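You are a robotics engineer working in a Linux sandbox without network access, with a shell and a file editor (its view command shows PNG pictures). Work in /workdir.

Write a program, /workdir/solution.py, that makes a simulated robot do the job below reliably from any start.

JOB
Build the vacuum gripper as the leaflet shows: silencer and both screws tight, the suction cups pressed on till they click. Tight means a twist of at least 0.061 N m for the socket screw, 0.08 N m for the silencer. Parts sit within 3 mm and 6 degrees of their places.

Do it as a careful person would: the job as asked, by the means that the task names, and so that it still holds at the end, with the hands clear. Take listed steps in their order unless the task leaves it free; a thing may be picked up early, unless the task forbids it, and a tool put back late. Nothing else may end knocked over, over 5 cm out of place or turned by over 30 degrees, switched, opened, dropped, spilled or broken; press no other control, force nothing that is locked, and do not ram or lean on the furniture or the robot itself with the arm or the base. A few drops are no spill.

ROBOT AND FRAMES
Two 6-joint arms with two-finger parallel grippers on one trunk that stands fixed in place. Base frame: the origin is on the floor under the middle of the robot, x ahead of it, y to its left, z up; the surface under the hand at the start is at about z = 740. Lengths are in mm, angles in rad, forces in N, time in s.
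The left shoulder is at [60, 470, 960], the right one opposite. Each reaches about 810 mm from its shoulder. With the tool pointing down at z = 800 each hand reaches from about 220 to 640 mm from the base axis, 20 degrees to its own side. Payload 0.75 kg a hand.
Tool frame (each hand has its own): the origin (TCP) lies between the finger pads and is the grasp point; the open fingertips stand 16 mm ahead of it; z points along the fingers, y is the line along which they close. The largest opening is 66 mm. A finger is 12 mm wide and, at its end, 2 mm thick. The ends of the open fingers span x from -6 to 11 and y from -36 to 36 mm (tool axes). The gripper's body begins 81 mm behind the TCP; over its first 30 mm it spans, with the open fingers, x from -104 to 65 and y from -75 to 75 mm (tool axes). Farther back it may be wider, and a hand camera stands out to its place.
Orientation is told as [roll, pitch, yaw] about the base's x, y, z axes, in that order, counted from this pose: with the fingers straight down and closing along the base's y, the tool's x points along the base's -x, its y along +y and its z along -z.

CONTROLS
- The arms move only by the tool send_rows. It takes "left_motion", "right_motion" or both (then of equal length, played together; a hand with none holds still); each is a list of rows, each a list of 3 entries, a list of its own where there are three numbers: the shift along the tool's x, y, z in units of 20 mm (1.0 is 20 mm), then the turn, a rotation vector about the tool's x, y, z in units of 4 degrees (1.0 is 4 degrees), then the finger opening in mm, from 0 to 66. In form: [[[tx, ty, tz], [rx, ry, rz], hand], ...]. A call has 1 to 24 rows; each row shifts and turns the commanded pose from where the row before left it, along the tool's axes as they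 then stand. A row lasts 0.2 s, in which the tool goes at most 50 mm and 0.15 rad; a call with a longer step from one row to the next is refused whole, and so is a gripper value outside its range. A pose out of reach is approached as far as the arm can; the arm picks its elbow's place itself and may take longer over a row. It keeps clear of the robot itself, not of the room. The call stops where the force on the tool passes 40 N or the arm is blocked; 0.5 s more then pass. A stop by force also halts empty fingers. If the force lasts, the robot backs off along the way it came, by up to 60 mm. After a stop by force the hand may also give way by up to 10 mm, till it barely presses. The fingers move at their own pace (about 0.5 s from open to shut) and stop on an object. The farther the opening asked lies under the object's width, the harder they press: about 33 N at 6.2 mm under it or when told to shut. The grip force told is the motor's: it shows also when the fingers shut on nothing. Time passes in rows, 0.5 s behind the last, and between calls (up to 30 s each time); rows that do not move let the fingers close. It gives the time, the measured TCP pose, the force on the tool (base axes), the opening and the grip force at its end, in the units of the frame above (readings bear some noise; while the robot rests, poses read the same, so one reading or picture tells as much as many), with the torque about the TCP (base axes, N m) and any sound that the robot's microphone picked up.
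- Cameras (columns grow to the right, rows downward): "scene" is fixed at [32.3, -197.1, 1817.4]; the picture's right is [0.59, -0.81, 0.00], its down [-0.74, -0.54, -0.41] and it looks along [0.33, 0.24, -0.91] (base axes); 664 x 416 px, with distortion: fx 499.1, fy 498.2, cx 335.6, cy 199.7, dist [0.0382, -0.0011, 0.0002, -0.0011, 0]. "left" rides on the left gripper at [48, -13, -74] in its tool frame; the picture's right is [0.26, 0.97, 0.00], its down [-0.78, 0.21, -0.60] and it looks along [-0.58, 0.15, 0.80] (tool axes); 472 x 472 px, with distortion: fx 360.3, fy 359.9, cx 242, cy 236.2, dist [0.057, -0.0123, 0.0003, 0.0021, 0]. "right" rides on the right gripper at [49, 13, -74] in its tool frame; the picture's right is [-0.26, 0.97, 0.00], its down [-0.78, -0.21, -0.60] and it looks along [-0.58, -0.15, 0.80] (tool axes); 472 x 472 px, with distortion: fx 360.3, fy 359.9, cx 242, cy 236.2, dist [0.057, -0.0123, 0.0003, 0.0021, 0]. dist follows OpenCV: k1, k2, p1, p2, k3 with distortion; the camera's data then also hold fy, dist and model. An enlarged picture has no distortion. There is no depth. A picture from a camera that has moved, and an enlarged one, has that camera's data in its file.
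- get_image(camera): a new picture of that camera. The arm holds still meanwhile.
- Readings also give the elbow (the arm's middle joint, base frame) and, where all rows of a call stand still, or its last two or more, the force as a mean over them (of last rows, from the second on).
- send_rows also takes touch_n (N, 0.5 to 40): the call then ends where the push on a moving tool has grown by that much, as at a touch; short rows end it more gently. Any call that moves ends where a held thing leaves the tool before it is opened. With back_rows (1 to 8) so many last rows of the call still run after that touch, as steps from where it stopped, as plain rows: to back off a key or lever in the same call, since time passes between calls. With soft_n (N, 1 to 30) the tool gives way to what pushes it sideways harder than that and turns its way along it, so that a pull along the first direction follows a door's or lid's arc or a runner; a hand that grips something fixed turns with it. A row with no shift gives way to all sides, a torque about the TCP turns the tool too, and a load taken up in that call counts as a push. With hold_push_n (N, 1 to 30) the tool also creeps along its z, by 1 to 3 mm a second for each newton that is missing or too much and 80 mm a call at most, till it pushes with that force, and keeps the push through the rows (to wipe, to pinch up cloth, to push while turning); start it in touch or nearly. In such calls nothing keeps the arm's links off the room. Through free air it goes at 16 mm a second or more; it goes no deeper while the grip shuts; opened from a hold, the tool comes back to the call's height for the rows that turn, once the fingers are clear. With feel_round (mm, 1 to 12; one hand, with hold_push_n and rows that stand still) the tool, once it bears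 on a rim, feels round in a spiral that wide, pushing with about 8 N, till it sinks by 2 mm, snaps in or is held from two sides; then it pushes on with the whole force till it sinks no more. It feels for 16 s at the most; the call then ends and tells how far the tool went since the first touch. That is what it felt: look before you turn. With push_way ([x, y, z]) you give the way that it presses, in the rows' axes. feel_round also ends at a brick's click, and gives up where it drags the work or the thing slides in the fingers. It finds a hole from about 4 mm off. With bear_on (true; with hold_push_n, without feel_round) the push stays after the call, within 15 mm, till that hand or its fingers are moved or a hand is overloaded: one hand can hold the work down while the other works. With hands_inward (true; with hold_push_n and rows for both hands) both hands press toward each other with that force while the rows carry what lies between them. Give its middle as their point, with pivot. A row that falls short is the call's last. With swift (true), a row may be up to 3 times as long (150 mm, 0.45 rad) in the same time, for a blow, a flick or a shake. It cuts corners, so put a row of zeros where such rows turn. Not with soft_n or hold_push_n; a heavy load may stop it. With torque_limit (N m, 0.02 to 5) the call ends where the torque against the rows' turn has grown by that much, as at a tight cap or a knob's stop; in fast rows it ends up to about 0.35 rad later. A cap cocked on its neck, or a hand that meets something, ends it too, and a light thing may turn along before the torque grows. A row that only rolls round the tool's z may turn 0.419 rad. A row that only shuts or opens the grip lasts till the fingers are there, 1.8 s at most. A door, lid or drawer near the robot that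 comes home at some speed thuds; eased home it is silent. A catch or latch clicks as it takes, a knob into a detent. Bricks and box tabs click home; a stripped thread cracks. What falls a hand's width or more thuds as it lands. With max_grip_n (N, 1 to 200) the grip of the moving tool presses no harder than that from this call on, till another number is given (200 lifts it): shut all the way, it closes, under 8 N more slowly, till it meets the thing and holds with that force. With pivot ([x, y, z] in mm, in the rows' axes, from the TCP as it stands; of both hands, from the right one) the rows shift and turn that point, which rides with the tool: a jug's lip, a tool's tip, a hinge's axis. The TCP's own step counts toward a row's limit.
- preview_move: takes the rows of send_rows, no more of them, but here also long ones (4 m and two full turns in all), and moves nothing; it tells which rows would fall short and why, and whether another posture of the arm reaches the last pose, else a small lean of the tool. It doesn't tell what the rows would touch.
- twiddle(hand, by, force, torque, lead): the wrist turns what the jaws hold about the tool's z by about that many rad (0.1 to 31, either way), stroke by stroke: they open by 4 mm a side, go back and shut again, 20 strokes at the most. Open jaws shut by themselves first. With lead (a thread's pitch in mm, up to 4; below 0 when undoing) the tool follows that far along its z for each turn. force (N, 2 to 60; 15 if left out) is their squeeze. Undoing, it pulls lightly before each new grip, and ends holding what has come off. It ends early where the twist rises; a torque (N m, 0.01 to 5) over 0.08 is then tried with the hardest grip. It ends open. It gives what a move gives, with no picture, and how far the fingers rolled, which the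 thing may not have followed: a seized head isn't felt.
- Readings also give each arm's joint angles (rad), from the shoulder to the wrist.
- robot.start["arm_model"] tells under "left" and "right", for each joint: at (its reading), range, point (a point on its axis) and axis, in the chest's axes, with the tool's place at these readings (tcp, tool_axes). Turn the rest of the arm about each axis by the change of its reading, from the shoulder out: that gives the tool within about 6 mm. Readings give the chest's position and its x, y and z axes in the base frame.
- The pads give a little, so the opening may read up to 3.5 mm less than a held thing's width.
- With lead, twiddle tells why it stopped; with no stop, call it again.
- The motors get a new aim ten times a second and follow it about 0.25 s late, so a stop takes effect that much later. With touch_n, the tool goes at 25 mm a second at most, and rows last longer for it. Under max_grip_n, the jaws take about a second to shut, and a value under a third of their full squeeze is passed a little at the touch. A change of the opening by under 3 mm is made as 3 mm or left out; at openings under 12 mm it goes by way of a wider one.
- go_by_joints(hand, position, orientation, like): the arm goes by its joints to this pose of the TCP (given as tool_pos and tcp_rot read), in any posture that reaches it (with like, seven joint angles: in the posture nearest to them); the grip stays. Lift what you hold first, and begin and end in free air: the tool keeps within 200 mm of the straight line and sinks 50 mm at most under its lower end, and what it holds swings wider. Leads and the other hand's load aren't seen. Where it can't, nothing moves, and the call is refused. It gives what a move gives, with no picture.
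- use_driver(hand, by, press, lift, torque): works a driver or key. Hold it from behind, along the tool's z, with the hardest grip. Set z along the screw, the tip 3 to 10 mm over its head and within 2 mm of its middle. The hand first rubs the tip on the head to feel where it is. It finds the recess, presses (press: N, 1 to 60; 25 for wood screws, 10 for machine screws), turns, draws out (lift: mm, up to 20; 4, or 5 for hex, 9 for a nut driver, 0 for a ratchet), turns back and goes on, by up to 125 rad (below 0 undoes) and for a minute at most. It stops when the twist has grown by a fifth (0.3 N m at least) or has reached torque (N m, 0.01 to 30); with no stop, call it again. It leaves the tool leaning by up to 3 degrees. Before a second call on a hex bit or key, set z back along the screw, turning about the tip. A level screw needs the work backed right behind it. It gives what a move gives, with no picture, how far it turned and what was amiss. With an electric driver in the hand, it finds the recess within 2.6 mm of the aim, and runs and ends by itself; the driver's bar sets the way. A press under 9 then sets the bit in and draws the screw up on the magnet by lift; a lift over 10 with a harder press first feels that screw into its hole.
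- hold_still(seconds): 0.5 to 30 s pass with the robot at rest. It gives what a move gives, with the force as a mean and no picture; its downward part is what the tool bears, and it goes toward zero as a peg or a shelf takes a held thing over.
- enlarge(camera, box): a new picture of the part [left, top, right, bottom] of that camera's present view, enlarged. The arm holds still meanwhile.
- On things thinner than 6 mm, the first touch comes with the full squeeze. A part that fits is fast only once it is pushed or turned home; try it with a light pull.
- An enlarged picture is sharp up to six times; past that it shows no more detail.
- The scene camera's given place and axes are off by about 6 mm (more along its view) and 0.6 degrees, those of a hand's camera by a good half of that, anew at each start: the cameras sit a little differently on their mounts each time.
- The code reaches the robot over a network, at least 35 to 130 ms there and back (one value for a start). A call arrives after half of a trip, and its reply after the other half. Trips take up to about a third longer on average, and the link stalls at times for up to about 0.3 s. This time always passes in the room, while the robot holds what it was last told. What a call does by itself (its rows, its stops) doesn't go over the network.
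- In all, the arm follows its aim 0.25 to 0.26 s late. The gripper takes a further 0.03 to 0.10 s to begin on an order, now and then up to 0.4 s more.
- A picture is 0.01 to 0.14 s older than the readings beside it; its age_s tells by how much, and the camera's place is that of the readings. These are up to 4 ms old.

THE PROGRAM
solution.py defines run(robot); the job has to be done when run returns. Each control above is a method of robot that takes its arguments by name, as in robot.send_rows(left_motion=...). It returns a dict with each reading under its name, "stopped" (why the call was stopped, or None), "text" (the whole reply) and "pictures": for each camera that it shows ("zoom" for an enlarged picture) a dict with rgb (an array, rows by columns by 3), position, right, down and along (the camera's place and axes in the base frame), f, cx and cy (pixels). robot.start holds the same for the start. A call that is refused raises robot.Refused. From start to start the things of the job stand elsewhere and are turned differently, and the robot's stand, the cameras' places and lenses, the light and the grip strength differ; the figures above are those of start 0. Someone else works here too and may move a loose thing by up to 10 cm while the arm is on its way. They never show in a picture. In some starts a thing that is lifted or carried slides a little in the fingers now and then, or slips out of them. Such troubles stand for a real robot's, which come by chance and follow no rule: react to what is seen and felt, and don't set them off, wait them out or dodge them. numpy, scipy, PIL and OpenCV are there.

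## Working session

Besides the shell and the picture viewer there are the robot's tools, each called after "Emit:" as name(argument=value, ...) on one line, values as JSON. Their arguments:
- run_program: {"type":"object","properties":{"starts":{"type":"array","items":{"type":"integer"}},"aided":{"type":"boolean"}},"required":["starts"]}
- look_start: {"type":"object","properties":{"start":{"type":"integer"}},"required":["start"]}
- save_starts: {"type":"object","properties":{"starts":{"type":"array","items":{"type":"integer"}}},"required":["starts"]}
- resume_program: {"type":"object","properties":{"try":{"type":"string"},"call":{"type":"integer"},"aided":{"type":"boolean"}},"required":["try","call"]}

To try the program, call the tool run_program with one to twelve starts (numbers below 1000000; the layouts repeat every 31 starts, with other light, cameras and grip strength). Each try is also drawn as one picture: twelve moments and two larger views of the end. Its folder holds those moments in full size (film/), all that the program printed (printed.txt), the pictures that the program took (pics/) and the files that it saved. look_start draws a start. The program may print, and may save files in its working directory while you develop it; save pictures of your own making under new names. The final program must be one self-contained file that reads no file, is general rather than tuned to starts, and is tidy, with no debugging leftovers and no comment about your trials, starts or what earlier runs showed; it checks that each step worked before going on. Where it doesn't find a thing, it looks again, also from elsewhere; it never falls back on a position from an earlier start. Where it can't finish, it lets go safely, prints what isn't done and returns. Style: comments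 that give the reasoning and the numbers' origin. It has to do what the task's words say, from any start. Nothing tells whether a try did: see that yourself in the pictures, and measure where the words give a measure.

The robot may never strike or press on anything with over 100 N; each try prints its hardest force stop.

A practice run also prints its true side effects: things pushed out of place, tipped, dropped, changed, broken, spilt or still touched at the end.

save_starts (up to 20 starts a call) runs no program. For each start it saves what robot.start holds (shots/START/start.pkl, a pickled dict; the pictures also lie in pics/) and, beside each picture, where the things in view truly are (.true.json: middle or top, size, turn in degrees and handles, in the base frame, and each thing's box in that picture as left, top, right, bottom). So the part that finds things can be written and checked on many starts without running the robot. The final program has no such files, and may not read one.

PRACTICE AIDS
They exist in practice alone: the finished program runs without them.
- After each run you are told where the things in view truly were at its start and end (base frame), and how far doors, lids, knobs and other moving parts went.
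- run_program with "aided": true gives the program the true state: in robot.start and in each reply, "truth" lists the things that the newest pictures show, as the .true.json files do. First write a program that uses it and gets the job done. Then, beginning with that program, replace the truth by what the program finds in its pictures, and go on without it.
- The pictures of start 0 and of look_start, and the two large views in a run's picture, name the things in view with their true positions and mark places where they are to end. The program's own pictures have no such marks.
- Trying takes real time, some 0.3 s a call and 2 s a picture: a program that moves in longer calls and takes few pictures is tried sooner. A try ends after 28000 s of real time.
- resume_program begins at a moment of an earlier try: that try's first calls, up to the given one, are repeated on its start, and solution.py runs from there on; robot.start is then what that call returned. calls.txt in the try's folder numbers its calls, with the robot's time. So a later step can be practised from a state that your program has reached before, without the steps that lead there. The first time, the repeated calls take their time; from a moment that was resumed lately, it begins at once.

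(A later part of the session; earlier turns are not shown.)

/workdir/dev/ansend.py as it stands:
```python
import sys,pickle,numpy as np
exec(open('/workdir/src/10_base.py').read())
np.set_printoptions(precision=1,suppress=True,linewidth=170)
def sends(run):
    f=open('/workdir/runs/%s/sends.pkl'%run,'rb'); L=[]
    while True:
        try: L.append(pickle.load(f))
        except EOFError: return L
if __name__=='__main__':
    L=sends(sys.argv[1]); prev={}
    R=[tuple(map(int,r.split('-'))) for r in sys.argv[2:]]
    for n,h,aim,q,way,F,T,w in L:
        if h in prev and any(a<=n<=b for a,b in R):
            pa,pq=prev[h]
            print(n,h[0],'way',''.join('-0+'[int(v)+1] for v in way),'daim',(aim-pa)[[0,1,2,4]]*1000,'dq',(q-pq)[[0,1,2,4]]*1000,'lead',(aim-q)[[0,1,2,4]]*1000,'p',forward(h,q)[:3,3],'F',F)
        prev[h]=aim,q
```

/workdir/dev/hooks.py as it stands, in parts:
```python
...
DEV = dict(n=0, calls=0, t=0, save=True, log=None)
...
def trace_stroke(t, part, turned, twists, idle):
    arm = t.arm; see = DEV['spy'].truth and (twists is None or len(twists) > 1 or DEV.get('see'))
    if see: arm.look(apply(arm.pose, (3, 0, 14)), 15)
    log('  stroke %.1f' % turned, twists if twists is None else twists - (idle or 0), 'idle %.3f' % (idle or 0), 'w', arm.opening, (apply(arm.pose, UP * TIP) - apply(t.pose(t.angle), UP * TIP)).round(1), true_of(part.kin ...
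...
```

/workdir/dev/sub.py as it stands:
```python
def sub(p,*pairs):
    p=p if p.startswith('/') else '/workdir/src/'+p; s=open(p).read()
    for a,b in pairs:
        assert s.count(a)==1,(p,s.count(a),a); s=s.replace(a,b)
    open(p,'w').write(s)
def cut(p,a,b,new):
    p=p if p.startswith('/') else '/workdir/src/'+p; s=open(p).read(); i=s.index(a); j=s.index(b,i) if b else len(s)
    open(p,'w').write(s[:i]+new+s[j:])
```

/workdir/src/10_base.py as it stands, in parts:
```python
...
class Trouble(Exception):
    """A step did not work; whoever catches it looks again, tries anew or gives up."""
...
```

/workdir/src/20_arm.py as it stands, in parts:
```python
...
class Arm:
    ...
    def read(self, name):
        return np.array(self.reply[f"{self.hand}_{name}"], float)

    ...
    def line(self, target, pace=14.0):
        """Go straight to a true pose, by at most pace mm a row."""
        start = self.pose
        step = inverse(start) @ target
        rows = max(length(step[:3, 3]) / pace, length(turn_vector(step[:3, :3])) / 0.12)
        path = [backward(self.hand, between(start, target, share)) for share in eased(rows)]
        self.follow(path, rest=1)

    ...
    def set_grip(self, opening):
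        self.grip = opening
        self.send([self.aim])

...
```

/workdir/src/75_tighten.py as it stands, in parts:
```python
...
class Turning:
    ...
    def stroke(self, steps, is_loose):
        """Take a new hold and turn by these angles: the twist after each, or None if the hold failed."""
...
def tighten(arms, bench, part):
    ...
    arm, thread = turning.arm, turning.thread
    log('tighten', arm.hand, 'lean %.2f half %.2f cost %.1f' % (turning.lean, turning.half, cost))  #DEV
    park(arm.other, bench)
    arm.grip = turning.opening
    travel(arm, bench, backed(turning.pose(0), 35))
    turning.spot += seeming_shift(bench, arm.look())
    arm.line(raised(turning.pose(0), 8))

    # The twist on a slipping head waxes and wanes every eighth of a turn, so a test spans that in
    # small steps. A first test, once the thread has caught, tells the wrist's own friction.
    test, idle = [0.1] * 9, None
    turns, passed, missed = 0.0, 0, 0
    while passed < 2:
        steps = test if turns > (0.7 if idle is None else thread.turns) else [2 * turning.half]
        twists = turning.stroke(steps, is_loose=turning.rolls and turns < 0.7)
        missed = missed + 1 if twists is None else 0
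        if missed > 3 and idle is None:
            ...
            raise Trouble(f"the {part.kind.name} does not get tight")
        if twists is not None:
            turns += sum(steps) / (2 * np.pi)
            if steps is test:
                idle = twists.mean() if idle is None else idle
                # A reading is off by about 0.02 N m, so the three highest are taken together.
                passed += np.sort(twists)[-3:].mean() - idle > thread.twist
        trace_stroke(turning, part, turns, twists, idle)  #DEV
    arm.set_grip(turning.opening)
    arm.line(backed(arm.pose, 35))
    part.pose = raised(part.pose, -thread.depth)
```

```bash
cd /workdir; python3 - <<'EOF'
exec(open('/workdir/dev/sub.py').read())
cut('75_tighten.py','    # The twist on a slipping head','    arm.set_grip(turning.opening)\n    arm.line(backed','''    turns, proof, missed = 0.0, 0.0, 0
    while proof < 1:
        # The twist on a slipping head waxes and wanes every eighth of a turn, so once the part
        # ought to be home, each stroke spans that in small steps.
        is_test = turns > thread.turns
        steps = [0.1] * 9 if is_test else [2 * turning.half]
        twists = turning.stroke(steps, is_loose=turning.rolls and turns < 0.7)
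        missed = missed + 1 if twists is None else 0
        if missed > 3 and turns == 0:
            bench.fitted.remove(part)
            raise Trouble(f"the {part.kind.name} is not in its hole")
        if missed > 3 or turns > thread.turns + 3:
            raise Trouble(f"the {part.kind.name} does not get tight")
        if twists is not None:
            turns += sum(steps) / (2 * np.pi)
            # A reading is off by about 0.02 N m, so the three highest are taken together. Two
            # strokes well over the asked twist will do, or eight that are just over it.
            share = is_test * np.sort(twists)[-3:].mean() / thread.twist
            proof += 1 / 2 if share > 1.4 else 1 / 8 if share > 1.1 else 0
        trace_stroke(turning, part, turns, twists, 0)  #DEV
''')
EOF
python3 dev/ansend.py 028_start27 236-241 | cut -c1-10,110-175; python3 dev/ansend.py 028_start10 267-271 | cut -c1-10,110-175; grep -h "left the tool" runs/02[78]_start*/log.txt | grep send_ro | cut -c1-110; grep -h "^.[0-9]* [0-9]*s v[0-9]*. hold" runs/028_start*/log.txt | python3 -c "
import sys,re,numpy as np
for l in sys.stdin:
    m=re.search(r'hold \[(.*?)\] (\S+)deg (\d+) (\S+) .* t(\d+)',l)
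    if m and (np.linalg.norm(np.array(m.group(1).split(),float))>3.2 or int(m.group(5))>7 or float(m.group(4))<.55): print(re.sub(' +',' ',l),end='')"
```

```text
236 l way 6.4 254.1 762.4] F [-2.4  1.1  1.9]
237 l way 253.4 762.7] F [-3.1  0.6  0.8]
238 l way 253.4 763.1] F [-5.4  0.9  1.3]
239 l way 253.  763.2] F [-5.6  1.3  2.3]
241 l way 0.5 252.8 806.8] F [ 1.9 -1.4  0.5]
267 l way 214.9 767.6] F [-2.4  2.2  2.1]
268 l way 214.6 767.4] F [-3.5  2.   3.8]
269 l way  -7. ] p [370.2 213.8 811.7] F [ 0.7 -1.6 -4.9]
271 l way 1] p [371.1 215.5 902.3] F [0.1 0.2 0.1]
[611 882s v79]   > send_ro l 5  [546.4, 26.4, 833.8] F [4.9, -4.2, 1.0] Tz -0.01 w 0.0 16.3 {'stopped': 'stopp
[654 933s v80]   > send_ro l 5  [545.2, 29.1, 833.5] F [4.0, -4.3, 0.3] Tz 0.01 w 0.0 18.5 {'stopped': 'stoppe
[665 946s v80]   > send_ro l 3  [547.9, 29.9, 836.0] F [0.0, -0.3, 0.6] Tz 0.03 w 0.0 18.4 {'stopped': 'stoppe
[718 1004s v83]   > send_ro l 5  [546.0, 30.4, 833.8] F [-6.9, 5.7, -0.2] Tz 0.02 w 0.0 17.9 {'stopped': 'stop
[749 1037s v84]   > send_ro l 5  [543.6, 30.3, 832.4] F [1.0, -0.8, 0.4] Tz 0.02 w 0.0 17.8 {'stopped': 'stopp
[778 1067s v85]   > send_ro l 5  [546.7, 27.9, 834.1] F [-2.1, 2.3, -0.7] Tz -0.01 w 0.0 18.1 {'stopped': 'sto
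[784 1075s v85]   > send_ro l 3  [544.1, 31.5, 832.0] F [-2.2, 1.2, -0.7] Tz 0.01 w 0.0 18.3 {'stopped': 'stop
[803 1095s v86]   > send_ro l 1  [544.9, 28.0, 833.4] F [2.8, -3.4, 0.9] Tz 0.01 w 0.0 18.1 {'stopped': 'stopp
[826 1120s v87]   > send_ro l 1  [544.7, 28.9, 832.5] F [3.8, -3.9, 6.0] Tz 0.01 w 0.0 18.0 {'stopped': 'stopp
[836 1131s v88]   > send_ro l 5  [543.9, 30.0, 832.3] F [-0.7, 1.3, -0.2] Tz 0.02 w 0.0 17.7 {'stopped': 'stop
[878 1175s v90]   > send_ro l 8  [544.8, 28.0, 832.9] F [-1.3, 0.0, -0.9] Tz -0.03 w 0.0 17.9 {'stopped': 'sto
[893 1191s v90]   > send_ro l 1  [544.4, 26.2, 832.9] F [4.1, -3.2, 6.2] Tz 0.03 w 0.0 18.2 {'stopped': 'stopp
[931 1233s v92]   > send_ro l 1  [543.8, 27.3, 832.7] F [2.6, -4.0, 3.9] Tz -0.02 w 0.0 18.1 {'stopped': 'stop
[987 1295s v95]   > send_ro l 1  [545.6, 30.4, 832.8] F [0.8, -1.2, 0.2] Tz 0.03 w 0.0 17.9 {'stopped': 'stopp
[1008 1319s v96]   > send_ro l 1  [545.0, 30.1, 832.5] F [2.9, -2.4, 1.0] Tz 0.03 w 0.0 18.2 {'stopped': 'stop
[1070 1384s v99]   > send_ro l 5  [543.2, 28.2, 833.0] F [1.0, -0.6, -0.5] Tz 0.0 w 0.0 17.9 {'stopped': 'stop
[1098 1416s v100]   > send_ro l 1  [548.0, 28.3, 836.7] F [4.9, -3.2, 0.8] Tz 0.0 w 0.0 18.2 {'stopped': 'stop
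[1117 1438s v101]   > send_ro l 1  [549.3, 28.7, 833.8] F [4.2, -3.2, 0.7] Tz -0.01 w 0.0 17.8 {'stopped': 'st
[1223 1554s v106]   > send_ro l 6  [545.4, 31.7, 832.0] F [3.3, -4.3, 5.4] Tz 0.01 w 0.0 18.3 {'stopped': 'sto
[1248 1581s v107]   > send_ro l 1  [544.7, 31.6, 832.2] F [1.8, -0.8, -1.0] Tz 0.03 w 0.0 17.9 {'stopped': 'st
[1260 1594s v108]   > send_ro l 5  [548.4, 29.2, 834.2] F [5.6, -3.6, 0.9] Tz -0.05 w 0.0 18.5 {'stopped': 'st
[1272 1608s v108]   > send_ro l 1  [544.6, 29.9, 836.9] F [-7.0, 5.9, -0.1] Tz 0.03 w 0.0 17.8 {'stopped': 'st
[1343 1685s v112]   > send_ro l 1  [545.8, 30.4, 832.5] F [1.3, -1.6, 1.6] Tz 0.02 w 0.0 18.4 {'stopped': 'sto
[1389 1736s v114]   > send_ro l 1  [544.5, 27.5, 834.7] F [-6.0, 5.4, -0.1] Tz 0.0 w 0.0 18.1 {'stopped': 'sto
[1433 1786s v119]   > send_ro l 5  [545.2, 25.2, 832.5] F [1.6, -1.3, 0.3] Tz 0.04 w 0.0 18.2 {'stopped': 'sto
[1474 1840s v121]   > send_ro l 8  [547.7, 28.3, 833.3] F [3.8, -3.8, 0.8] Tz 0.02 w 0.0 18.4 {'stopped': 'sto
[1495 1871s v121]   > send_ro l 8  [544.9, 27.6, 833.0] F [-0.5, 0.0, 0.6] Tz 0.07 w 0.0 18.1 {'stopped': 'sto
[1506 1884s v121]   > send_ro l 5  [544.7, 28.7, 832.8] F [-0.6, 0.6, -0.9] Tz 0.01 w 0.0 18.6 {'stopped': 'st
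[1519 1903s v121]   > send_ro l 8  [546.5, 28.7, 834.9] F [-0.8, 0.4, 0.5] Tz -0.03 w 0.0 18.1 {'stopped': 'st
[1530 1916s v121]   > send_ro l 5  [544.9, 28.2, 833.0] F [-1.3, 0.3, 0.4] Tz 0.03 w 0.0 17.6 {'stopped': 'sto
[1544 1938s v121]   > send_ro l 8  [547.8, 28.7, 835.7] F [0.8, -0.6, -0.5] Tz 0.03 w 0.0 17.1 {'stopped': 'st
[1553 1954s v121]   > send_ro l 8  [546.7, 29.2, 833.3] F [1.2, 1.0, 0.7] Tz 0.0 w 0.0 17.9 {'stopped': 'stopp
[1567 1976s v121]   > send_ro l 8  [545.4, 27.3, 833.5] F [1.4, 0.0, 0.4] Tz 0.03 w 0.0 18.6 {'stopped': 'stop
[1590 2006s v121]   > send_ro l 5  [544.1, 27.3, 834.0] F [-6.2, 5.9, -0.8] Tz -0.01 w 0.0 18.1 {'stopped': 's
[1604 2028s v121]   > send_ro l 8  [546.1, 29.9, 833.1] F [4.9, -4.7, 0.3] Tz -0.03 w 0.0 18.1 {'stopped': 'st
[1641 2070s v122]   > send_ro l 5  [544.7, 25.1, 833.7] F [5.0, -3.7, 0.5] Tz 0.02 w 0.0 18.2 {'stopped': 'sto
[1669 2100s v123]   > send_ro l 5  [542.8, 28.0, 832.3] F [5.0, -3.6, 5.2] Tz 0.05 w 0.0 18.3 {'stopped': 'sto
[1681 2113s v123]   > send_ro l 1  [546.9, 31.4, 833.1] F [0.1, 0.7, -0.8] Tz 0.0 w 0.0 18.0 {'stopped': 'stop
[1705 2140s v124]   > send_ro l 1  [546.4, 28.0, 833.8] F [0.1, 1.0, 0.9] Tz 0.0 w 0.0 18.2 {'stopped': 'stopp
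[1718 2156s v125]   > send_ro l 6  [546.5, 30.2, 833.0] F [4.2, -4.1, 1.7] Tz 0.0 w 0.0 17.9 {'stopped': 'stop
[1771 2214s v128]   > send_ro l 1  [546.4, 30.4, 833.8] F [-6.0, 5.6, -0.8] Tz -0.01 w 0.0 17.8 {'stopped': 's
[1787 2232s v129]   > send_ro l 1  [545.9, 29.5, 832.8] F [5.8, -5.3, 4.8] Tz 0.04 w 0.0 18.0 {'stopped': 'sto
[1820 2270s v131]   > send_ro l 1  [547.6, 30.1, 832.7] F [2.4, -1.9, 6.0] Tz -0.02 w 0.0 18.6 {'stopped': 'st
[1838 2291s v132]   > send_ro l 1  [547.4, 29.0, 834.7] F [4.5, -4.4, -0.2] Tz -0.04 w 0.0 18.3 {'stopped': 's
[1846 2300s v133]   > send_ro l 5  [546.4, 29.9, 834.2] F [-5.9, 4.9, 0.2] Tz 0.02 w 0.0 17.8 {'stopped': 'sto
[1861 2316s v133]   > send_ro l 1  [547.0, 27.8, 833.3] F [4.9, -4.9, 1.9] Tz 0.0 w 0.0 18.3 {'stopped': 'stop
[1871 2327s v134]   > send_ro l 5  [546.1, 31.1, 832.6] F [3.6, -3.8, 5.1] Tz -0.04 w 0.0 17.8 {'stopped': 'st
[1889 2344s v134]   > send_ro l 1  [544.4, 27.5, 833.4] F [0.0, 0.2, 0.7] Tz 0.0 w 0.0 17.8 {'stopped': 'stopp
[1907 2365s v136]   > send_ro l 8  [546.7, 28.2, 833.4] F [-1.6, 0.9, -0.8] Tz -0.04 w 0.0 18.3 {'stopped': 's
[1918 2378s v136]   > send_ro l 1  [547.6, 27.8, 836.0] F [-7.3, 5.6, -0.5] Tz 0.03 w 0.0 18.2 {'stopped': 'st
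[1930 2390s v137]   > send_ro l 5  [545.5, 28.9, 834.2] F [-6.3, 6.0, -1.1] Tz -0.04 w 0.0 17.7 {'stopped': 's
[1942 2404s v137]   > send_ro l 1  [547.8, 29.6, 835.5] F [-6.5, 6.9, -0.4] Tz -0.02 w 0.0 18.1 {'stopped': 's
[1965 2429s v138]   > send_ro l 1  [545.1, 28.5, 832.9] F [4.1, -3.7, 2.2] Tz -0.01 w 0.0 17.9 {'stopped': 'st
[1986 2452s v139]   > send_ro l 1  [546.0, 29.5, 833.0] F [-0.9, 1.4, 0.4] Tz -0.02 w 0.0 18.3 {'stopped': 'st
[2010 2480s v140]   > send_ro l 1  [547.7, 29.4, 833.1] F [5.4, -3.4, 6.3] Tz 0.03 w 0.0 18.4 {'stopped': 'sto
[2024 2497s v141]   > send_ro l 1  [546.9, 28.9, 833.6] F [4.1, -4.6, 0.4] Tz 0.0 w 0.0 18.4 {'stopped': 'stop
[2050 2524s v142]   > send_ro l 1  [546.3, 28.2, 833.6] F [0.4, -1.7, -0.7] Tz -0.01 w 0.0 18.2 {'stopped': 's
[2080 2558s v144]   > send_ro l 1  [547.7, 28.0, 833.5] F [-2.3, 1.1, -0.2] Tz -0.02 w 0.0 18.4 {'stopped': 's
[2124 2606s v146]   > send_ro l 3  [548.3, 29.2, 833.5] F [3.2, -4.3, -0.3] Tz 0.02 w 0.0 17.6 {'stopped': 'st
[2135 2619s v147]   > send_ro l 5  [546.0, 27.6, 832.9] F [5.4, -4.2, 4.1] Tz 0.0 w 0.0 17.9 {'stopped': 'stop
[2147 2632s v147]   > send_ro l 1  [545.3, 30.5, 832.6] F [4.3, -4.4, 0.0] Tz 0.01 w 0.0 18.5 {'stopped': 'sto
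[2176 2664s v149]   > send_ro l 5  [544.2, 23.6, 833.2] F [4.4, -4.9, 2.1] Tz 0.01 w 0.0 17.6 {'stopped': 'sto
[2187 2678s v149]   > send_ro l 3  [549.6, 28.4, 833.7] F [5.1, -4.9, 0.0] Tz 0.0 w 0.0 18.4 {'stopped': 'stop
[2204 2697s v150]   > send_ro l 1  [548.9, 28.5, 833.4] F [0.6, -1.1, 0.5] Tz 0.02 w 0.0 18.3 {'stopped': 'sto
[2231 2726s v151]   > send_ro l 1  [545.3, 27.8, 833.8] F [0.7, 0.2, 0.6] Tz 0.01 w 0.0 18.1 {'stopped': 'stop
[2257 2754s v152]   > send_ro l 1  [546.2, 28.1, 833.2] F [-0.6, 0.6, -0.3] Tz -0.02 w 0.0 17.4 {'stopped': 's
[2268 2767s v153]   > send_ro l 5  [548.8, 27.2, 834.3] F [5.2, -4.6, 0.5] Tz -0.03 w 0.0 18.0 {'stopped': 'st
[2283 2784s v153]   > send_ro l 1  [544.2, 27.1, 832.8] F [3.5, -4.1, 4.4] Tz 0.05 w 0.0 17.9 {'stopped': 'sto
[2302 2805s v154]   > send_ro l 1  [546.3, 28.2, 833.0] F [3.6, -4.5, 5.4] Tz 0.02 w 0.0 18.2 {'stopped': 'sto
[2319 2824s v155]   > send_ro l 1  [546.3, 29.5, 832.9] F [3.8, -4.3, -0.4] Tz 0.0 w 0.0 18.3 {'stopped': 'sto
[2333 2841s v156]   > send_ro l 1  [545.9, 30.4, 832.7] F [-2.2, 1.5, 0.4] Tz 0.0 w 0.0 18.1 {'stopped': 'stop
[2379 2892s v162]   > send_ro l 5  [546.5, 27.7, 833.4] F [1.8, -1.2, -0.7] Tz 0.03 w 0.0 18.2 {'stopped': 'st
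[2407 2929s v163]   > send_ro l 8  [546.1, 27.9, 833.4] F [-6.3, 5.9, -0.6] Tz 0.01 w 0.0 18.3 {'stopped': 'st
[2416 2944s v163]   > send_ro l 8  [542.3, 26.2, 832.4] F [-0.1, -1.5, 3.0] Tz 0.01 w 0.0 17.8 {'stopped': 'st
[2472 3021s v163]   > send_ro l 8  [547.0, 26.7, 833.0] F [5.2, -4.4, 2.3] Tz -0.03 w 0.0 16.7 {'stopped': 'st
[2519 3086s v163]   > send_ro l 5  [545.0, 31.2, 832.0] F [-5.3, 5.0, -0.8] Tz 0.0 w 0.0 17.8 {'stopped': 'sto
[2542 3116s v163]   > send_ro l 8  [544.3, 29.2, 832.7] F [1.6, -2.2, 0.3] Tz 0.01 w 0.0 17.7 {'stopped': 'sto
[2561 3141s v163]   > send_ro l 8  [546.2, 28.5, 833.0] F [4.0, -2.8, 2.8] Tz 0.01 w 0.0 18.2 {'stopped': 'sto
[2571 3156s v163]   > send_ro l 8  [545.1, 28.8, 832.7] F [1.9, -1.4, 1.2] Tz 0.05 w 0.0 18.4 {'stopped': 'sto
[2581 3171s v163]   > send_ro l 6  [547.2, 30.4, 833.3] F [4.6, -4.1, 0.7] Tz -0.02 w 0.0 18.1 {'stopped': 'st
[2598 3189s v164]   > send_ro l 1  [544.0, 27.5, 832.6] F [-2.5, 1.3, 3.1] Tz 0.0 w 0.0 17.9 {'stopped': 'stop
[2628 3223s v166]   > send_ro l 1  [546.4, 28.1, 833.3] F [4.2, -3.4, 4.8] Tz 0.0 w 0.0 17.8 {'stopped': 'stop
[2650 3248s v167]   > send_ro l 1  [547.9, 28.4, 833.4] F [5.2, -3.5, 1.4] Tz -0.01 w 0.0 18.1 {'stopped': 'st
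[2667 3266s v168]   > send_ro l 1  [542.9, 26.4, 832.5] F [4.1, -3.4, 6.1] Tz 0.02 w 0.0 18.0 {'stopped': 'sto
[2682 3284s v169]   > send_ro l 1  [547.8, 29.1, 833.6] F [-0.3, 1.2, 0.1] Tz 0.03 w 0.0 18.3 {'stopped': 'sto
[2696 3300s v170]   > send_ro l 1  [546.1, 30.9, 832.4] F [1.5, -2.3, -0.6] Tz 0.04 w 0.0 18.3 {'stopped': 'st
[2729 3336s v172]   > send_ro l 5  [546.5, 29.3, 833.6] F [4.6, -4.8, 0.7] Tz 0.0 w 0.0 18.1 {'stopped': 'stop
[2759 3369s v173]   > send_ro l 1  [545.6, 29.8, 832.9] F [1.1, -2.0, 0.1] Tz -0.01 w 0.0 18.9 {'stopped': 'st
[2771 3382s v174]   > send_ro l 5  [546.8, 28.9, 833.7] F [-1.3, 0.9, 0.0] Tz 0.01 w 0.0 17.7 {'stopped': 'sto
[2785 3397s v174]   > send_ro l 1  [544.7, 28.0, 833.4] F [-0.5, 1.0, -0.8] Tz 0.0 w 0.0 18.0 {'stopped': 'sto
[2795 3409s v175]   > send_ro l 5  [545.3, 26.2, 833.8] F [4.0, -4.0, 0.9] Tz 0.01 w 0.0 18.3 {'stopped': 'sto
[2822 3440s v176]   > send_ro l 1  [547.7, 28.6, 834.2] F [-6.6, 6.2, -0.8] Tz -0.01 w 0.0 18.2 {'stopped': 's
[2836 3454s v177]   > send_ro l 1  [546.5, 28.6, 833.3] F [2.6, -3.1, 0.3] Tz -0.02 w 0.0 18.2 {'stopped': 'st
[2848 3469s v178]   > send_ro l 1  [546.0, 30.6, 832.5] F [4.9, -4.9, 6.3] Tz 0.01 w 0.0 17.8 {'stopped': 'sto
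[2913 3538s v181]   > send_ro l 1  [545.8, 26.3, 834.4] F [1.0, -1.5, 1.4] Tz 0.01 w 0.0 16.2 {'stopped': 'sto
[2927 3554s v182]   > send_ro l 1  [545.6, 30.0, 832.4] F [4.2, -4.3, 6.4] Tz -0.04 w 0.0 17.9 {'stopped': 'st
[2939 3566s v183]   > send_ro l 5  [546.5, 30.0, 833.2] F [3.5, -1.6, 0.2] Tz 0.02 w 0.0 18.1 {'stopped': 'sto
[2951 3580s v183]   > send_ro l 1  [547.9, 25.0, 834.9] F [0.6, -0.9, 0.1] Tz 0.02 w 0.0 16.1 {'stopped': 'sto
[2963 3594s v184]   > send_ro l 5  [544.8, 27.2, 832.9] F [4.8, -4.3, 2.0] Tz 0.01 w 0.0 18.3 {'stopped': 'sto
[3015 3649s v186]   > send_ro l 1  [547.9, 28.6, 833.7] F [1.4, 0.2, -0.7] Tz -0.04 w 0.0 18.2 {'stopped': 'st
[3030 3666s v187]   > send_ro l 1  [546.3, 27.2, 834.5] F [0.1, -0.3, 0.0] Tz 0.02 w 0.0 18.1 {'stopped': 'sto
[3052 3689s v188]   > send_ro l 1  [544.6, 30.0, 832.4] F [0.1, -0.2, -0.7] Tz -0.03 w 0.0 17.8 {'stopped': 's
[3082 3721s v189]   > send_ro l 1  [546.7, 26.7, 833.4] F [4.7, -4.4, 1.1] Tz -0.02 w 0.0 18.0 {'stopped': 'st
[3112 3753s v190]   > send_ro l 1  [546.4, 25.8, 832.8] F [4.6, -4.7, 0.3] Tz -0.02 w 0.0 18.6 {'stopped': 'st
[3188 3837s v194]   > send_ro l 1  [547.4, 27.5, 834.3] F [4.5, -4.2, -0.1] Tz -0.04 w 0.0 18.0 {'stopped': 's
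[3204 3856s v195]   > send_ro l 1  [545.4, 29.8, 832.7] F [3.8, -4.4, 3.7] Tz 0.01 w 0.0 18.4 {'stopped': 'sto
[3216 3868s v196]   > send_ro l 5  [546.8, 31.1, 832.7] F [1.7, -1.5, -0.9] Tz 0.01 w 0.0 17.5 {'stopped': 'st
[3231 3884s v196]   > send_ro l 1  [545.7, 29.4, 833.2] F [3.8, -4.3, 0.4] Tz 0.04 w 0.0 18.1 {'stopped': 'sto
[3243 3897s v197]   > send_ro l 5  [544.5, 27.7, 833.2] F [2.1, -2.0, 0.6] Tz 0.05 w 0.0 18.1 {'stopped': 'sto
[3261 3916s v197]   > send_ro l 1  [543.7, 25.8, 833.0] F [4.4, -3.1, 2.5] Tz 0.0 w 0.0 17.5 {'stopped': 'stop
[3323 3985s v202]   > send_ro l 5  [545.9, 30.4, 832.5] F [-4.8, 4.5, -0.5] Tz 0.01 w 0.0 17.9 {'stopped': 'st
[3341 4006s v204]   > send_ro l 5  [543.0, 26.6, 832.8] F [0.8, -2.4, 3.4] Tz 0.0 w 0.0 16.1 {'stopped': 'stop
[3352 4018s v205]   > send_ro l 5  [546.3, 28.4, 833.1] F [2.4, -2.3, 0.3] Tz 0.01 w 0.0 18.2 {'stopped': 'sto
[3374 4046s v205]   > send_ro l 5  [546.6, 28.6, 833.6] F [0.8, -0.2, 0.1] Tz 0.0 w 0.0 18.3 {'stopped': 'stop
[3503 4204s v205]   > send_ro l 5  [547.3, 28.3, 838.7] F [-6.1, 5.7, -0.1] Tz -0.02 w 0.0 18.1 {'stopped': 's
[3514 4218s v205]   > send_ro l 5  [546.8, 26.0, 833.4] F [1.6, -1.2, 0.6] Tz 0.01 w 0.0 18.0 {'stopped': 'sto
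[3551 4263s v205]   > send_ro l 5  [544.2, 27.8, 833.3] F [-5.1, 5.7, 0.0] Tz -0.01 w 0.0 18.6 {'stopped': 'st
[3570 4288s v205]   > send_ro l 5  [545.8, 28.6, 835.0] F [-6.1, 6.0, -0.9] Tz 0.01 w 0.0 17.5 {'stopped': 'st
[3579 4302s v205]   > send_ro l 8  [544.1, 28.0, 833.1] F [0.6, 0.7, 0.0] Tz -0.01 w 0.0 18.2 {'stopped': 'sto
[3599 4329s v205]   > send_ro l 8  [545.7, 28.3, 833.8] F [1.7, -1.7, -0.1] Tz -0.01 w 0.0 18.5 {'stopped': 's
[3608 4341s v205]   > send_ro l 5  [547.3, 27.6, 834.3] F [4.0, -3.5, 0.6] Tz -0.03 w 0.0 18.0 {'stopped': 'st
[3619 4354s v205]   > send_ro l 5  [546.7, 28.9, 833.5] F [-4.8, 4.6, -0.6] Tz 0.01 w 0.0 18.2 {'stopped': 'st
[3663 4406s v205]   > send_ro l 1  [545.6, 28.0, 833.4] F [0.9, -1.2, 0.5] Tz -0.02 w 0.0 16.9 {'stopped': 'st
[3676 4422s v206]   > send_ro l 1  [545.1, 29.4, 832.7] F [-4.0, 1.6, -1.0] Tz 0.02 w 0.0 18.0 {'stopped': 'st
[3704 4452s v207]   > send_ro l 1  [547.2, 27.2, 834.3] F [2.3, -2.0, -0.4] Tz 0.0 w 0.0 18.0 {'stopped': 'sto
[3718 4469s v208]   > send_ro l 1  [545.3, 29.6, 833.1] F [3.5, -3.4, -0.3] Tz 0.03 w 0.0 17.9 {'stopped': 'st
[3730 4482s v209]   > send_ro l 5  [544.7, 28.7, 832.2] F [3.9, -3.7, 4.7] Tz -0.02 w 0.0 17.6 {'stopped': 'st
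[3776 4531s v211]   > send_ro l 5  [545.3, 30.5, 832.1] F [5.0, -4.5, 4.2] Tz 0.01 w 0.0 18.3 {'stopped': 'sto
[3790 4546s v211]   > send_ro l 1  [545.7, 30.5, 832.7] F [-1.4, -0.6, 1.0] Tz -0.03 w 0.0 18.0 {'stopped': 's
[3804 4562s v212]   > send_ro l 1  [546.2, 30.9, 832.8] F [-0.7, -0.3, 0.3] Tz 0.04 w 0.0 17.0 {'stopped': 'st
[3831 4591s v213]   > send_ro l 1  [545.3, 25.3, 834.0] F [-6.8, 4.8, -1.3] Tz -0.02 w 0.0 18.4 {'stopped': 's
[3839 4600s v214]   > send_ro l 5  [545.5, 25.9, 832.9] F [3.0, -3.2, 0.7] Tz 0.0 w 0.0 17.8 {'stopped': 'stop
< truncated lines 142-395 >
... 2.2] Tz 0.02 w 0.0 22.7 {'stopped': 'sto
[3637 4411s v202]   > send_ro r 5  [547.2, -34.6, 838.5] F [-0.1, -0.5, -0.5] Tz 0.01 w 0.0 26.3 {'stopped': '
[3647 4424s v202]   > send_ro r 5  [549.0, -30.1, 836.1] F [3.4, 3.4, 3.5] Tz -0.04 w 0.0 25.7 {'stopped': 'st
[3681 4475s v202]   > send_ro r 5  [546.9, -32.3, 838.5] F [4.2, 4.4, 0.4] Tz 0.03 w 0.0 22.4 {'stopped': 'sto
[3694 4495s v202]   > send_ro r 6  [546.1, -32.1, 836.0] F [-3.9, -3.9, -1.1] Tz 0.0 w 0.0 23.4 {'stopped': 's
[3732 4537s v204]   > send_ro r 5  [546.8, -29.6, 835.7] F [5.1, 4.5, 1.3] Tz -0.02 w 0.0 25.6 {'stopped': 'st
[3761 4570s v205]   > send_ro r 1  [547.8, -31.1, 836.4] F [-4.3, -3.3, 0.3] Tz 0.01 w 0.0 23.6 {'stopped': 's
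[3775 4587s v206]   > send_ro r 1  [548.1, -29.6, 836.1] F [6.8, 5.3, 1.6] Tz 0.0 w 0.0 24.4 {'stopped': 'stop
[3789 4603s v207]   > send_ro r 1  [545.0, -31.3, 836.8] F [6.5, 5.2, 0.5] Tz 0.02 w 0.0 25.6 {'stopped': 'sto
[3801 4617s v208]   > send_ro r 5  [545.9, -33.7, 838.5] F [5.4, 5.1, 0.0] Tz 0.0 w 0.0 25.4 {'stopped': 'stop
[3813 4632s v208]   > send_ro r 1  [544.6, -32.7, 835.6] F [5.2, 5.3, 0.8] Tz 0.02 w 0.0 25.8 {'stopped': 'sto
[3821 4642s v209]   > send_ro r 5  [548.3, -31.0, 837.8] F [5.7, 5.2, 0.8] Tz -0.02 w 0.0 25.9 {'stopped': 'st
[3847 4672s v210]   > send_ro r 1  [547.1, -31.0, 837.2] F [1.6, 1.4, 0.0] Tz -0.01 w 0.0 23.8 {'stopped': 'st
[3890 4721s v212]   > send_ro r 1  [545.9, -30.9, 838.2] F [6.2, 4.8, 1.0] Tz -0.04 w 0.0 25.7 {'stopped': 'st
[3903 4738s v213]   > send_ro r 6  [546.5, -31.6, 837.4] F [0.2, 0.1, -0.6] Tz 0.02 w 0.0 24.5 {'stopped': 'st
[3930 4767s v214]   > send_ro r 1  [548.5, -32.2, 837.1] F [5.4, 4.2, 0.3] Tz 0.02 w 0.0 25.8 {'stopped': 'sto
[3944 4783s v215]   > send_ro r 1  [548.8, -30.7, 836.6] F [0.1, 0.2, 1.1] Tz 0.0 w 0.0 23.0 {'stopped': 'stop
[3974 4818s v217]   > send_ro r 1  [544.7, -31.3, 835.5] F [4.6, 3.8, 5.1] Tz -0.01 w 0.0 23.6 {'stopped': 'st
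[3986 4830s v218]   > send_ro r 5  [545.8, -34.0, 837.2] F [-2.0, -1.8, -1.5] Tz -0.03 w 0.0 25.0 {'stopped': 
[4001 4847s v218]   > send_ro r 1  [547.8, -31.5, 836.4] F [4.5, 2.3, 5.5] Tz 0.0 w 0.0 25.4 {'stopped': 'stop
[4013 4861s v219]   > send_ro r 5  [549.0, -33.7, 836.8] F [6.3, 4.6, 0.5] Tz -0.01 w 0.0 26.1 {'stopped': 'st
[4074 4928s v222]   > send_ro r 5  [546.9, -31.9, 836.4] F [4.9, 3.7, 1.6] Tz 0.02 w 0.0 25.8 {'stopped': 'sto
[4101 4956s v223]   > send_ro r 5  [546.1, -35.0, 835.5] F [-3.4, -3.1, -0.5] Tz -0.02 w 0.0 25.8 {'stopped': 
[4112 4969s v223]   > send_ro r 3  [544.3, -32.4, 836.5] F [-2.1, -1.9, -0.4] Tz 0.0 w 0.0 25.9 {'stopped': 's
[4151 5011s v225]   > send_ro r 5  [545.0, -34.1, 835.2] F [-1.7, -1.5, -1.2] Tz 0.0 w 0.0 26.3 {'stopped': 's
[4164 5027s v225]   > send_ro r 1  [547.4, -31.4, 836.5] F [5.0, 5.8, 0.8] Tz 0.02 w 0.0 26.3 {'stopped': 'sto
[4178 5044s v226]   > send_ro r 1  [546.8, -30.1, 836.6] F [5.6, 5.8, 0.2] Tz -0.02 w 0.0 23.0 {'stopped': 'st
[4213 5083s v228]   > send_ro r 1  [548.2, -29.8, 837.1] F [6.8, 4.4, 0.5] Tz 0.01 w 0.0 25.9 {'stopped': 'sto
[4231 5104s v229]   > send_ro r 1  [546.5, -31.0, 836.5] F [4.9, 4.0, 0.8] Tz 0.03 w 0.0 25.7 {'stopped': 'sto
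[4299 5178s v232]   > send_ro r 5  [547.5, -31.0, 838.2] F [5.8, 4.4, 0.8] Tz 0.0 w 0.0 23.7 {'stopped': 'stop
[4323 5204s v233]   > send_ro r 1  [546.5, -31.8, 836.2] F [-1.9, -1.8, 0.9] Tz 0.01 w 0.0 22.9 {'stopped': 's
[4335 5218s v234]   > send_ro r 5  [547.6, -33.5, 836.6] F [5.6, 5.1, 0.5] Tz 0.01 w 0.0 25.9 {'stopped': 'sto
[4347 5232s v234]   > send_ro r 1  [545.8, -31.9, 836.2] F [4.9, 4.6, 2.4] Tz -0.02 w 0.0 25.8 {'stopped': 'st
[4366 5255s v235]   > send_ro r 1  [546.5, -33.0, 836.6] F [-6.9, -6.3, -1.2] Tz -0.04 w 0.0 25.8 {'stopped': 
[4399 5291s v237]   > send_ro r 5  [545.9, -32.2, 836.1] F [6.1, 5.4, 0.3] Tz 0.02 w 0.0 25.7 {'stopped': 'sto
[4411 5306s v237]   > send_ro r 1  [548.2, -30.3, 837.5] F [-5.5, -5.1, -0.9] Tz 0.03 w 0.0 25.9 {'stopped': '
[4441 5340s v240]   > send_ro r 5  [548.8, -30.4, 836.8] F [5.9, 4.4, 0.5] Tz 0.03 w 0.0 25.8 {'stopped': 'sto
[4465 5367s v242]   > send_ro r 5  [547.3, -30.3, 836.7] F [-0.6, -2.0, 0.4] Tz 0.02 w 0.0 23.6 {'stopped': 's
[4486 5394s v244]   > send_ro r 8  [546.3, -29.8, 835.9] F [4.2, 4.4, 5.0] Tz -0.03 w 0.0 22.6 {'stopped': 'st
[4510 5427s v244]   > send_ro r 8  [545.4, -31.7, 837.3] F [6.6, 6.3, 0.7] Tz 0.0 w 0.0 26.0 {'stopped': 'stop
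[4538 5462s v244]   > send_ro r 5  [546.0, -31.3, 836.1] F [2.0, 2.1, 5.3] Tz -0.02 w 0.0 26.0 {'stopped': 'st
[4550 5478s v244]   > send_ro r 8  [552.4, -32.8, 836.8] F [5.0, 4.9, 0.6] Tz 0.01 w 0.0 23.2 {'stopped': 'sto
[4556 5488s v244]   > send_ro r 5  [548.4, -31.7, 839.6] F [1.6, 1.1, -0.3] Tz -0.02 w 0.0 25.8 {'stopped': 's
[4578 5515s v244]   > send_ro r 5  [545.7, -30.7, 836.3] F [5.4, 4.1, 0.5] Tz -0.01 w 0.0 25.5 {'stopped': 'st
[4626 5579s v244]   > send_ro r 8  [547.2, -30.3, 836.7] F [5.5, 4.7, -0.2] Tz 0.01 w 0.0 23.0 {'stopped': 'st
[4647 5608s v244]   > send_ro r 8  [547.6, -33.5, 836.6] F [0.7, 1.6, 0.0] Tz -0.02 w 0.0 22.9 {'stopped': 'st
[4673 5642s v244]   > send_ro r 5  [548.1, -32.3, 837.1] F [2.4, 1.6, -0.3] Tz -0.04 w 0.0 25.8 {'stopped': 's
[4697 5673s v244]   > send_ro r 8  [547.0, -30.3, 837.1] F [-1.9, -2.1, -1.4] Tz 0.02 w 0.0 23.2 {'stopped': '
[4802 5793s v247]   > send_ro r 1  [546.3, -32.9, 836.0] F [-1.1, -1.3, -0.4] Tz 0.01 w 0.0 22.9 {'stopped': '
[4836 5832s v249]   > send_ro r 6  [548.4, -31.2, 840.3] F [0.1, 0.7, 0.6] Tz 0.01 w 0.0 22.8 {'stopped': 'sto
[4843 5840s v250]   > send_ro r 5  [545.9, -32.1, 836.5] F [-1.9, -1.5, -1.2] Tz 0.01 w 0.0 25.9 {'stopped': '
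[4855 5854s v250]   > send_ro r 1  [545.5, -32.8, 835.6] F [4.6, 4.2, -0.2] Tz 0.0 w 0.0 26.0 {'stopped': 'sto
[4872 5875s v251]   > send_ro r 3  [547.4, -31.6, 836.3] F [5.3, 3.6, 2.5] Tz 0.0 w 0.0 25.3 {'stopped': 'stop
[4886 5891s v252]   > send_ro r 1  [547.8, -32.3, 837.1] F [2.3, 3.4, 1.0] Tz 0.04 w 0.0 23.5 {'stopped': 'sto
[4911 5918s v253]   > send_ro r 1  [547.1, -33.4, 836.3] F [-1.1, -2.0, -0.4] Tz 0.04 w 0.0 25.6 {'stopped': '
[4930 5939s v254]   > send_ro r 1  [547.5, -34.2, 839.9] F [-7.3, -6.5, -0.8] Tz 0.01 w 0.0 23.1 {'stopped': '
[4942 5952s v255]   > send_ro r 5  [544.2, -33.1, 835.9] F [-0.2, 0.0, 0.2] Tz -0.03 w 0.0 25.8 {'stopped': 's
[4955 5968s v255]   > send_ro r 1  [545.8, -32.5, 837.4] F [5.7, 5.2, 0.5] Tz -0.01 w 0.0 25.9 {'stopped': 'st
[4966 5981s v256]   > send_ro r 6  [546.6, -29.4, 834.7] F [10.0, 9.1, 4.4] Tz 0.03 w 0.0 22.5 {'stopped': 'st
[5011 6032s v258]   > send_ro r 1  [549.0, -32.0, 837.3] F [0.8, 0.4, -0.2] Tz 0.02 w 0.0 25.7 {'stopped': 'st
[5024 6047s v259]   > send_ro r 6  [546.9, -29.3, 837.3] F [5.3, 4.4, 0.4] Tz -0.01 w 0.0 22.9 {'stopped': 'st
[5036 6061s v260]   > send_ro r 5  [546.1, -30.8, 836.2] F [4.2, 4.5, 5.2] Tz 0.0 w 0.0 26.1 {'stopped': 'stop
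[5049 6075s v260]   > send_ro r 1  [546.3, -30.3, 838.6] F [0.4, 1.1, -0.2] Tz 0.04 w 0.0 26.6 {'stopped': 'st
[5108 6140s v263]   > send_ro r 5  [548.9, -31.8, 836.7] F [5.1, 3.3, 0.4] Tz -0.03 w 0.0 26.1 {'stopped': 'st
[5143 6179s v264]   > send_ro r 3  [544.8, -30.7, 836.3] F [3.6, 5.3, 1.8] Tz -0.04 w 0.0 25.8 {'stopped': 'st
[5159 6198s v265]   > send_ro r 1  [548.4, -33.0, 836.3] F [-1.5, -0.5, 1.3] Tz 0.0 w 0.0 25.4 {'stopped': 'st
[5172 6214s v266]   > send_ro r 6  [548.0, -31.3, 839.1] F [-8.6, -6.0, 0.2] Tz 0.0 w 0.0 23.0 {'stopped': 'st
[5184 6227s v267]   > send_ro r 5  [548.2, -32.6, 836.5] F [-1.7, -2.4, -0.9] Tz -0.04 w 0.0 26.0 {'stopped': 
[5195 6240s v267]   > send_ro r 3  [545.2, -32.6, 836.1] F [0.7, 1.8, -0.2] Tz 0.0 w 0.0 26.2 {'stopped': 'sto
[5208 6256s v268]   > send_ro r 6  [546.0, -30.5, 837.0] F [5.2, 5.2, 0.7] Tz 0.0 w 0.0 22.8 {'stopped': 'stop
[5240 6293s v270]   > send_ro r 6  [547.2, -31.2, 837.3] F [5.8, 5.2, 0.8] Tz -0.01 w 0.0 23.3 {'stopped': 'st
[5266 6322s v271]   > send_ro r 1  [547.3, -33.4, 836.0] F [-1.4, -1.0, 1.4] Tz -0.02 w 0.0 25.4 {'stopped': '
[5306 6366s v273]   > send_ro r 5  [548.3, -30.0, 836.4] F [5.7, 6.1, 2.6] Tz -0.02 w 0.0 25.8 {'stopped': 'st
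[5321 6382s v273]   > send_ro r 1  [547.3, -32.9, 836.8] F [1.7, 0.9, 0.7] Tz -0.01 w 0.0 25.4 {'stopped': 'st
[5331 6394s v274]   > send_ro r 5  [545.9, -32.5, 835.9] F [4.8, 3.0, 4.4] Tz 0.03 w 0.0 26.1 {'stopped': 'sto
[5360 6424s v275]   > send_ro r 5  [547.8, -30.5, 837.7] F [1.5, 1.5, 0.6] Tz 0.02 w 0.0 26.2 {'stopped': 'sto
[5371 6437s v275]   > send_ro r 3  [545.6, -30.9, 836.3] F [0.4, 1.6, -0.6] Tz 0.03 w 0.0 25.6 {'stopped': 'st
[5383 6450s v276]   > send_ro r 5  [547.8, -33.0, 836.0] F [4.5, 4.1, 3.8] Tz 0.06 w 0.0 25.6 {'stopped': 'sto
[5441 6516s v278]   > send_ro r 3  [543.7, -30.1, 836.0] F [4.9, 3.5, 3.1] Tz -0.04 w 0.0 25.9 {'stopped': 'st
[5464 6542s v279]   > send_ro r 3  [544.8, -32.4, 836.5] F [0.6, 0.6, -0.3] Tz 0.02 w 0.0 25.6 {'stopped': 'st
[5551 6651s v286]   > send_ro r 5  [544.5, -33.4, 835.3] F [-2.6, -2.7, -0.1] Tz -0.03 w 0.0 25.8 {'stopped': 
[5573 6677s v286]   > send_ro r 5  [545.0, -32.1, 835.6] F [0.0, 1.1, 1.2] Tz -0.02 w 0.0 25.9 {'stopped': 'st
[5587 6695s v286]   > send_ro r 5  [548.4, -31.8, 837.8] F [4.4, 3.2, 0.7] Tz -0.01 w 0.0 25.3 {'stopped': 'st
[5598 6709s v286]   > send_ro r 5  [545.2, -32.3, 835.8] F [7.8, 6.7, 5.8] Tz -0.04 w 0.0 25.0 {'stopped': 'st
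[5609 6722s v286]   > send_ro r 5  [548.0, -34.2, 837.1] F [-1.2, -0.4, -1.7] Tz 0.01 w 0.0 25.6 {'stopped': '
[5621 6739s v286]   > send_ro r 8  [548.4, -32.4, 837.7] F [-1.8, -0.9, 0.5] Tz 0.01 w 0.0 23.2 {'stopped': 's
[5672 6807s v286]   > send_ro r 5  [546.9, -32.9, 837.5] F [-7.3, -6.0, -0.6] Tz -0.01 w 0.0 25.8 {'stopped': 
[5716 6870s v286]   > send_ro r 8  [550.2, -33.6, 835.3] F [-6.0, -5.2, -0.2] Tz -0.03 w 0.0 23.0 {'stopped': 
[5762 6929s v286]   > send_ro r 5  [546.6, -31.8, 836.8] F [-4.2, -3.4, -1.6] Tz -0.02 w 0.0 25.7 {'stopped': 
[5795 6967s v287]   > send_ro r 1  [546.4, -31.2, 836.9] F [5.6, 3.6, 0.5] Tz 0.01 w 0.0 22.8 {'stopped': 'sto
[5869 7048s v291]   > send_ro r 3  [545.5, -29.1, 836.9] F [-0.1, 0.8, 0.5] Tz 0.03 w 0.0 26.0 {'stopped': 'st
[5944 7132s v295]   > send_ro r 1  [546.9, -31.1, 836.7] F [6.0, 4.9, 1.3] Tz 0.02 w 0.0 23.4 {'stopped': 'sto
[5987 7179s v297]   > send_ro r 5  [546.9, -32.8, 838.6] F [5.2, 4.6, 1.3] Tz -0.01 w 0.0 25.5 {'stopped': 'st
[6025 7222s v298]   > send_ro r 3  [544.3, -30.2, 836.0] F [4.3, 4.1, 6.1] Tz -0.01 w 0.0 25.4 {'stopped': 'st
[6034 7234s v299]   > send_ro r 6  [545.8, -31.6, 835.9] F [-3.9, -2.6, 3.0] Tz -0.01 w 0.0 23.8 {'stopped': '
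[6048 7250s v300]   > send_ro r 1  [546.5, -31.0, 836.6] F [-6.7, -5.2, -0.6] Tz -0.03 w 0.0 22.8 {'stopped': 
[6060 7264s v301]   > send_ro r 5  [546.0, -31.1, 838.8] F [5.5, 3.7, -0.2] Tz 0.0 w 0.0 25.3 {'stopped': 'sto
[6068 7273s v301]   > send_ro r 1  [543.9, -31.4, 835.6] F [1.0, 2.0, 1.0] Tz 0.03 w 0.0 25.7 {'stopped': 'sto
[6080 7287s v302]   > send_ro r 5  [546.2, -32.5, 839.7] F [3.0, 3.3, 0.7] Tz -0.01 w 0.0 25.6 {'stopped': 'st
[6131 7344s v304]   > send_ro r 1  [547.7, -32.6, 838.0] F [6.0, 5.4, 0.4] Tz -0.03 w 0.0 23.8 {'stopped': 'st
[6156 7372s v305]   > send_ro r 1  [547.2, -31.6, 836.3] F [3.5, 3.0, 2.9] Tz 0.0 w 0.0 26.2 {'stopped': 'stop
[6188 7407s v307]   > send_ro r 5  [546.0, -31.8, 836.5] F [4.3, 5.0, 0.7] Tz 0.0 w 0.0 25.7 {'stopped': 'stop
[6194 7415s v307]   > send_ro r 3  [546.2, -30.0, 836.6] F [5.9, 5.6, 1.0] Tz 0.03 w 0.0 25.7 {'stopped': 'sto
[6218 7442s v308]   > send_ro r 1  [547.1, -24.3, 835.1] F [-0.8, 2.3, 0.0] Tz 0.03 w 0.0 25.7 {'stopped': 'st
[6234 7461s v309]   > send_ro r 1  [547.6, -31.8, 836.8] F [-1.9, -1.2, -0.3] Tz 0.0 w 0.0 23.6 {'stopped': 's
[6246 7474s v310]   > send_ro r 5  [544.8, -31.9, 835.8] F [-0.4, 0.2, -1.1] Tz 0.04 w 0.0 26.1 {'stopped': 's
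[6262 7491s v310]   > send_ro r 1  [547.7, -32.5, 840.0] F [-7.2, -6.0, -1.2] Tz 0.0 w 0.0 25.8 {'stopped': 's
[6291 7524s v311]   > send_ro r 1  [548.1, -32.7, 836.3] F [4.9, 3.8, 5.6] Tz 0.0 w 0.0 25.7 {'stopped': 'stop
[6334 7571s v313]   > send_ro r 5  [545.0, -34.3, 836.1] F [6.6, 3.8, -0.2] Tz 0.03 w 0.0 23.8 {'stopped': 'st
[6381 7623s v315]   > send_ro r 1  [546.7, -32.1, 836.4] F [4.2, 4.5, -0.2] Tz 0.0 w 0.0 23.0 {'stopped': 'sto
[6393 7637s v316]   > send_ro r 5  [548.3, -34.0, 836.2] F [-2.7, -3.8, 2.9] Tz 0.01 w 0.0 25.9 {'stopped': 's
[6400 7646s v316]   > send_ro r 1  [546.7, -32.2, 837.0] F [1.7, 2.4, -0.1] Tz 0.02 w 0.0 25.4 {'stopped': 'st
[6422 7670s v317]   > send_ro r 1  [548.7, -30.7, 834.9] F [9.2, 7.4, 1.7] Tz -0.04 w 0.0 25.9 {'stopped': 'st
[6464 7718s v319]   > send_ro r 1  [545.7, -30.0, 838.8] F [5.0, 4.3, -0.3] Tz 0.0 w 0.0 25.8 {'stopped': 'sto
[6488 7745s v320]   > send_ro r 1  [547.6, -31.9, 837.4] F [5.8, 5.3, 0.6] Tz 0.03 w 0.0 22.7 {'stopped': 'sto
[6509 7769s v321]   > send_ro r 1  [546.4, -33.1, 836.4] F [5.5, 4.6, 0.1] Tz 0.01 w 0.0 26.3 {'stopped': 'sto
[778 1038s v90]   > send_ro l 8  [441.5, 177.2, 828.0] F [-1.6, 0.7, 4.7] Tz -0.02 w 0.0 19.7 {'stopped': 'sto
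[1543 1921s v116]   > send_ro l 1  [456.5, 120.7, 831.9] F [3.1, -1.8, 1.2] Tz 0.0 w 0.0 18.5 {'stopped': 'sto
[581 877s v80]   > send_ro r 8  [386.4, -19.2, 829.9] F [-2.3, -2.7, -0.2] Tz 0.03 w 0.0 25.8 {'stopped': 'sto
[270 410s v57]   > send_ro l 17  [371.0, 215.5, 902.3] F [0.1, 0.4, 0.1] Tz 0.05 w 0.0 22.6 {'stopped': 'stopp
[240 365s v50]   > send_ro l 7  [420.3, 252.8, 807.1] F [-1.6, 0.5, -0.4] Tz 0.05 w 0.0 22.0 {'stopped': 'stop
[151 227s v33]   > send_ro r 6  [532.7, -157.1, 829.0] F [-5.9, -2.9, -0.5] Tz 0.02 w 0.0 26.2 {'stopped': 'st
[317 476s v67] hold [ 9.2 -0.4 -9.2] -13deg 12 0.22 [452.8 128.6 863.9] [449. 128. 850.] t0 y1.0
[372 564s v91] hold [-8.6 0.1 11. ] -26deg 26 0.54 [399.5 -75.4 839. ] [396. -76. 852.] t3 y-91.0
[290 450s v63] hold [-0.9 -0.5 5.4] 22deg 22 0.58 [402.4 -71.1 844. ] [396. -78. 850.] t1 y-90.0
[318 491s v67] hold [ 6.7 -0.7 7.2] 19deg 38 0.61 [ 394.1 -121.5 842.9] [ 393. -123. 851.] t2 y46.0
[586 820s v80] hold [ 0.1 -0.2 2.1] -1deg 101 0.86 [291.2 -22.1 776.7] [290. -24. 778.] t87 y150.0
[304 443s v63] hold [ 9.6 1. 10.4] 9deg 41 0.52 [496.6 -82.1 843.4] [494. -75. 856.] t0 y1.0
[68 132s v29] hold [ 0.5 -0.1 0.3] 0deg 22 0.52 [ 447.1 -163.3 835.8] [ 444. -165. 836.] t0 y57.0
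[68 132s v29] hold [ 6.7 0.5 -17.6] -19deg 20 0.36 [ 445.3 -161.5 853.1] [ 444. -165. 836.] t0 y57.0
[223 356s v48] hold [-0.4 -0.1 0.4] 0deg 39 1.00 [469.9 79.1 771.6] [470. 76. 772.] t98 y116.0
[221 334s v48] hold [-0.4 0.2 2.4] -1deg 107 1.00 [409. 240.4 773.8] [401. 244. 775.] t98 y121.0
[326 506s v82] hold [2. 0.2 0.2] 1deg 11 0.13 [ 581.3 -208.6 847.9] [ 579. -203. 836.] t1 y8.0
[326 506s v82] hold [ 4.3 -0.7 14. ] 1deg 80 0.86 [ 582.7 -208.4 834. ] [ 579. -203. 836.] t1 y8.0
[381 576s v93] hold [ 0.4 -0. 0.3] 1deg 2 0.02 [437.3 -80.3 773. ] [433. -70. 792.] t48 y-177.0
[381 576s v93] hold [-11.1 -0.1 -19.3] -58deg 40 0.38 [436.6 -72.9 793.5] [433. -70. 792.] t48 y-177.0
[874 1337s v138] hold [-0.3 -0.9 -3.2] 2deg 73 0.74 [534.5 -5.5 881.2] [529. 0. 881.] t4 y-64.0
```

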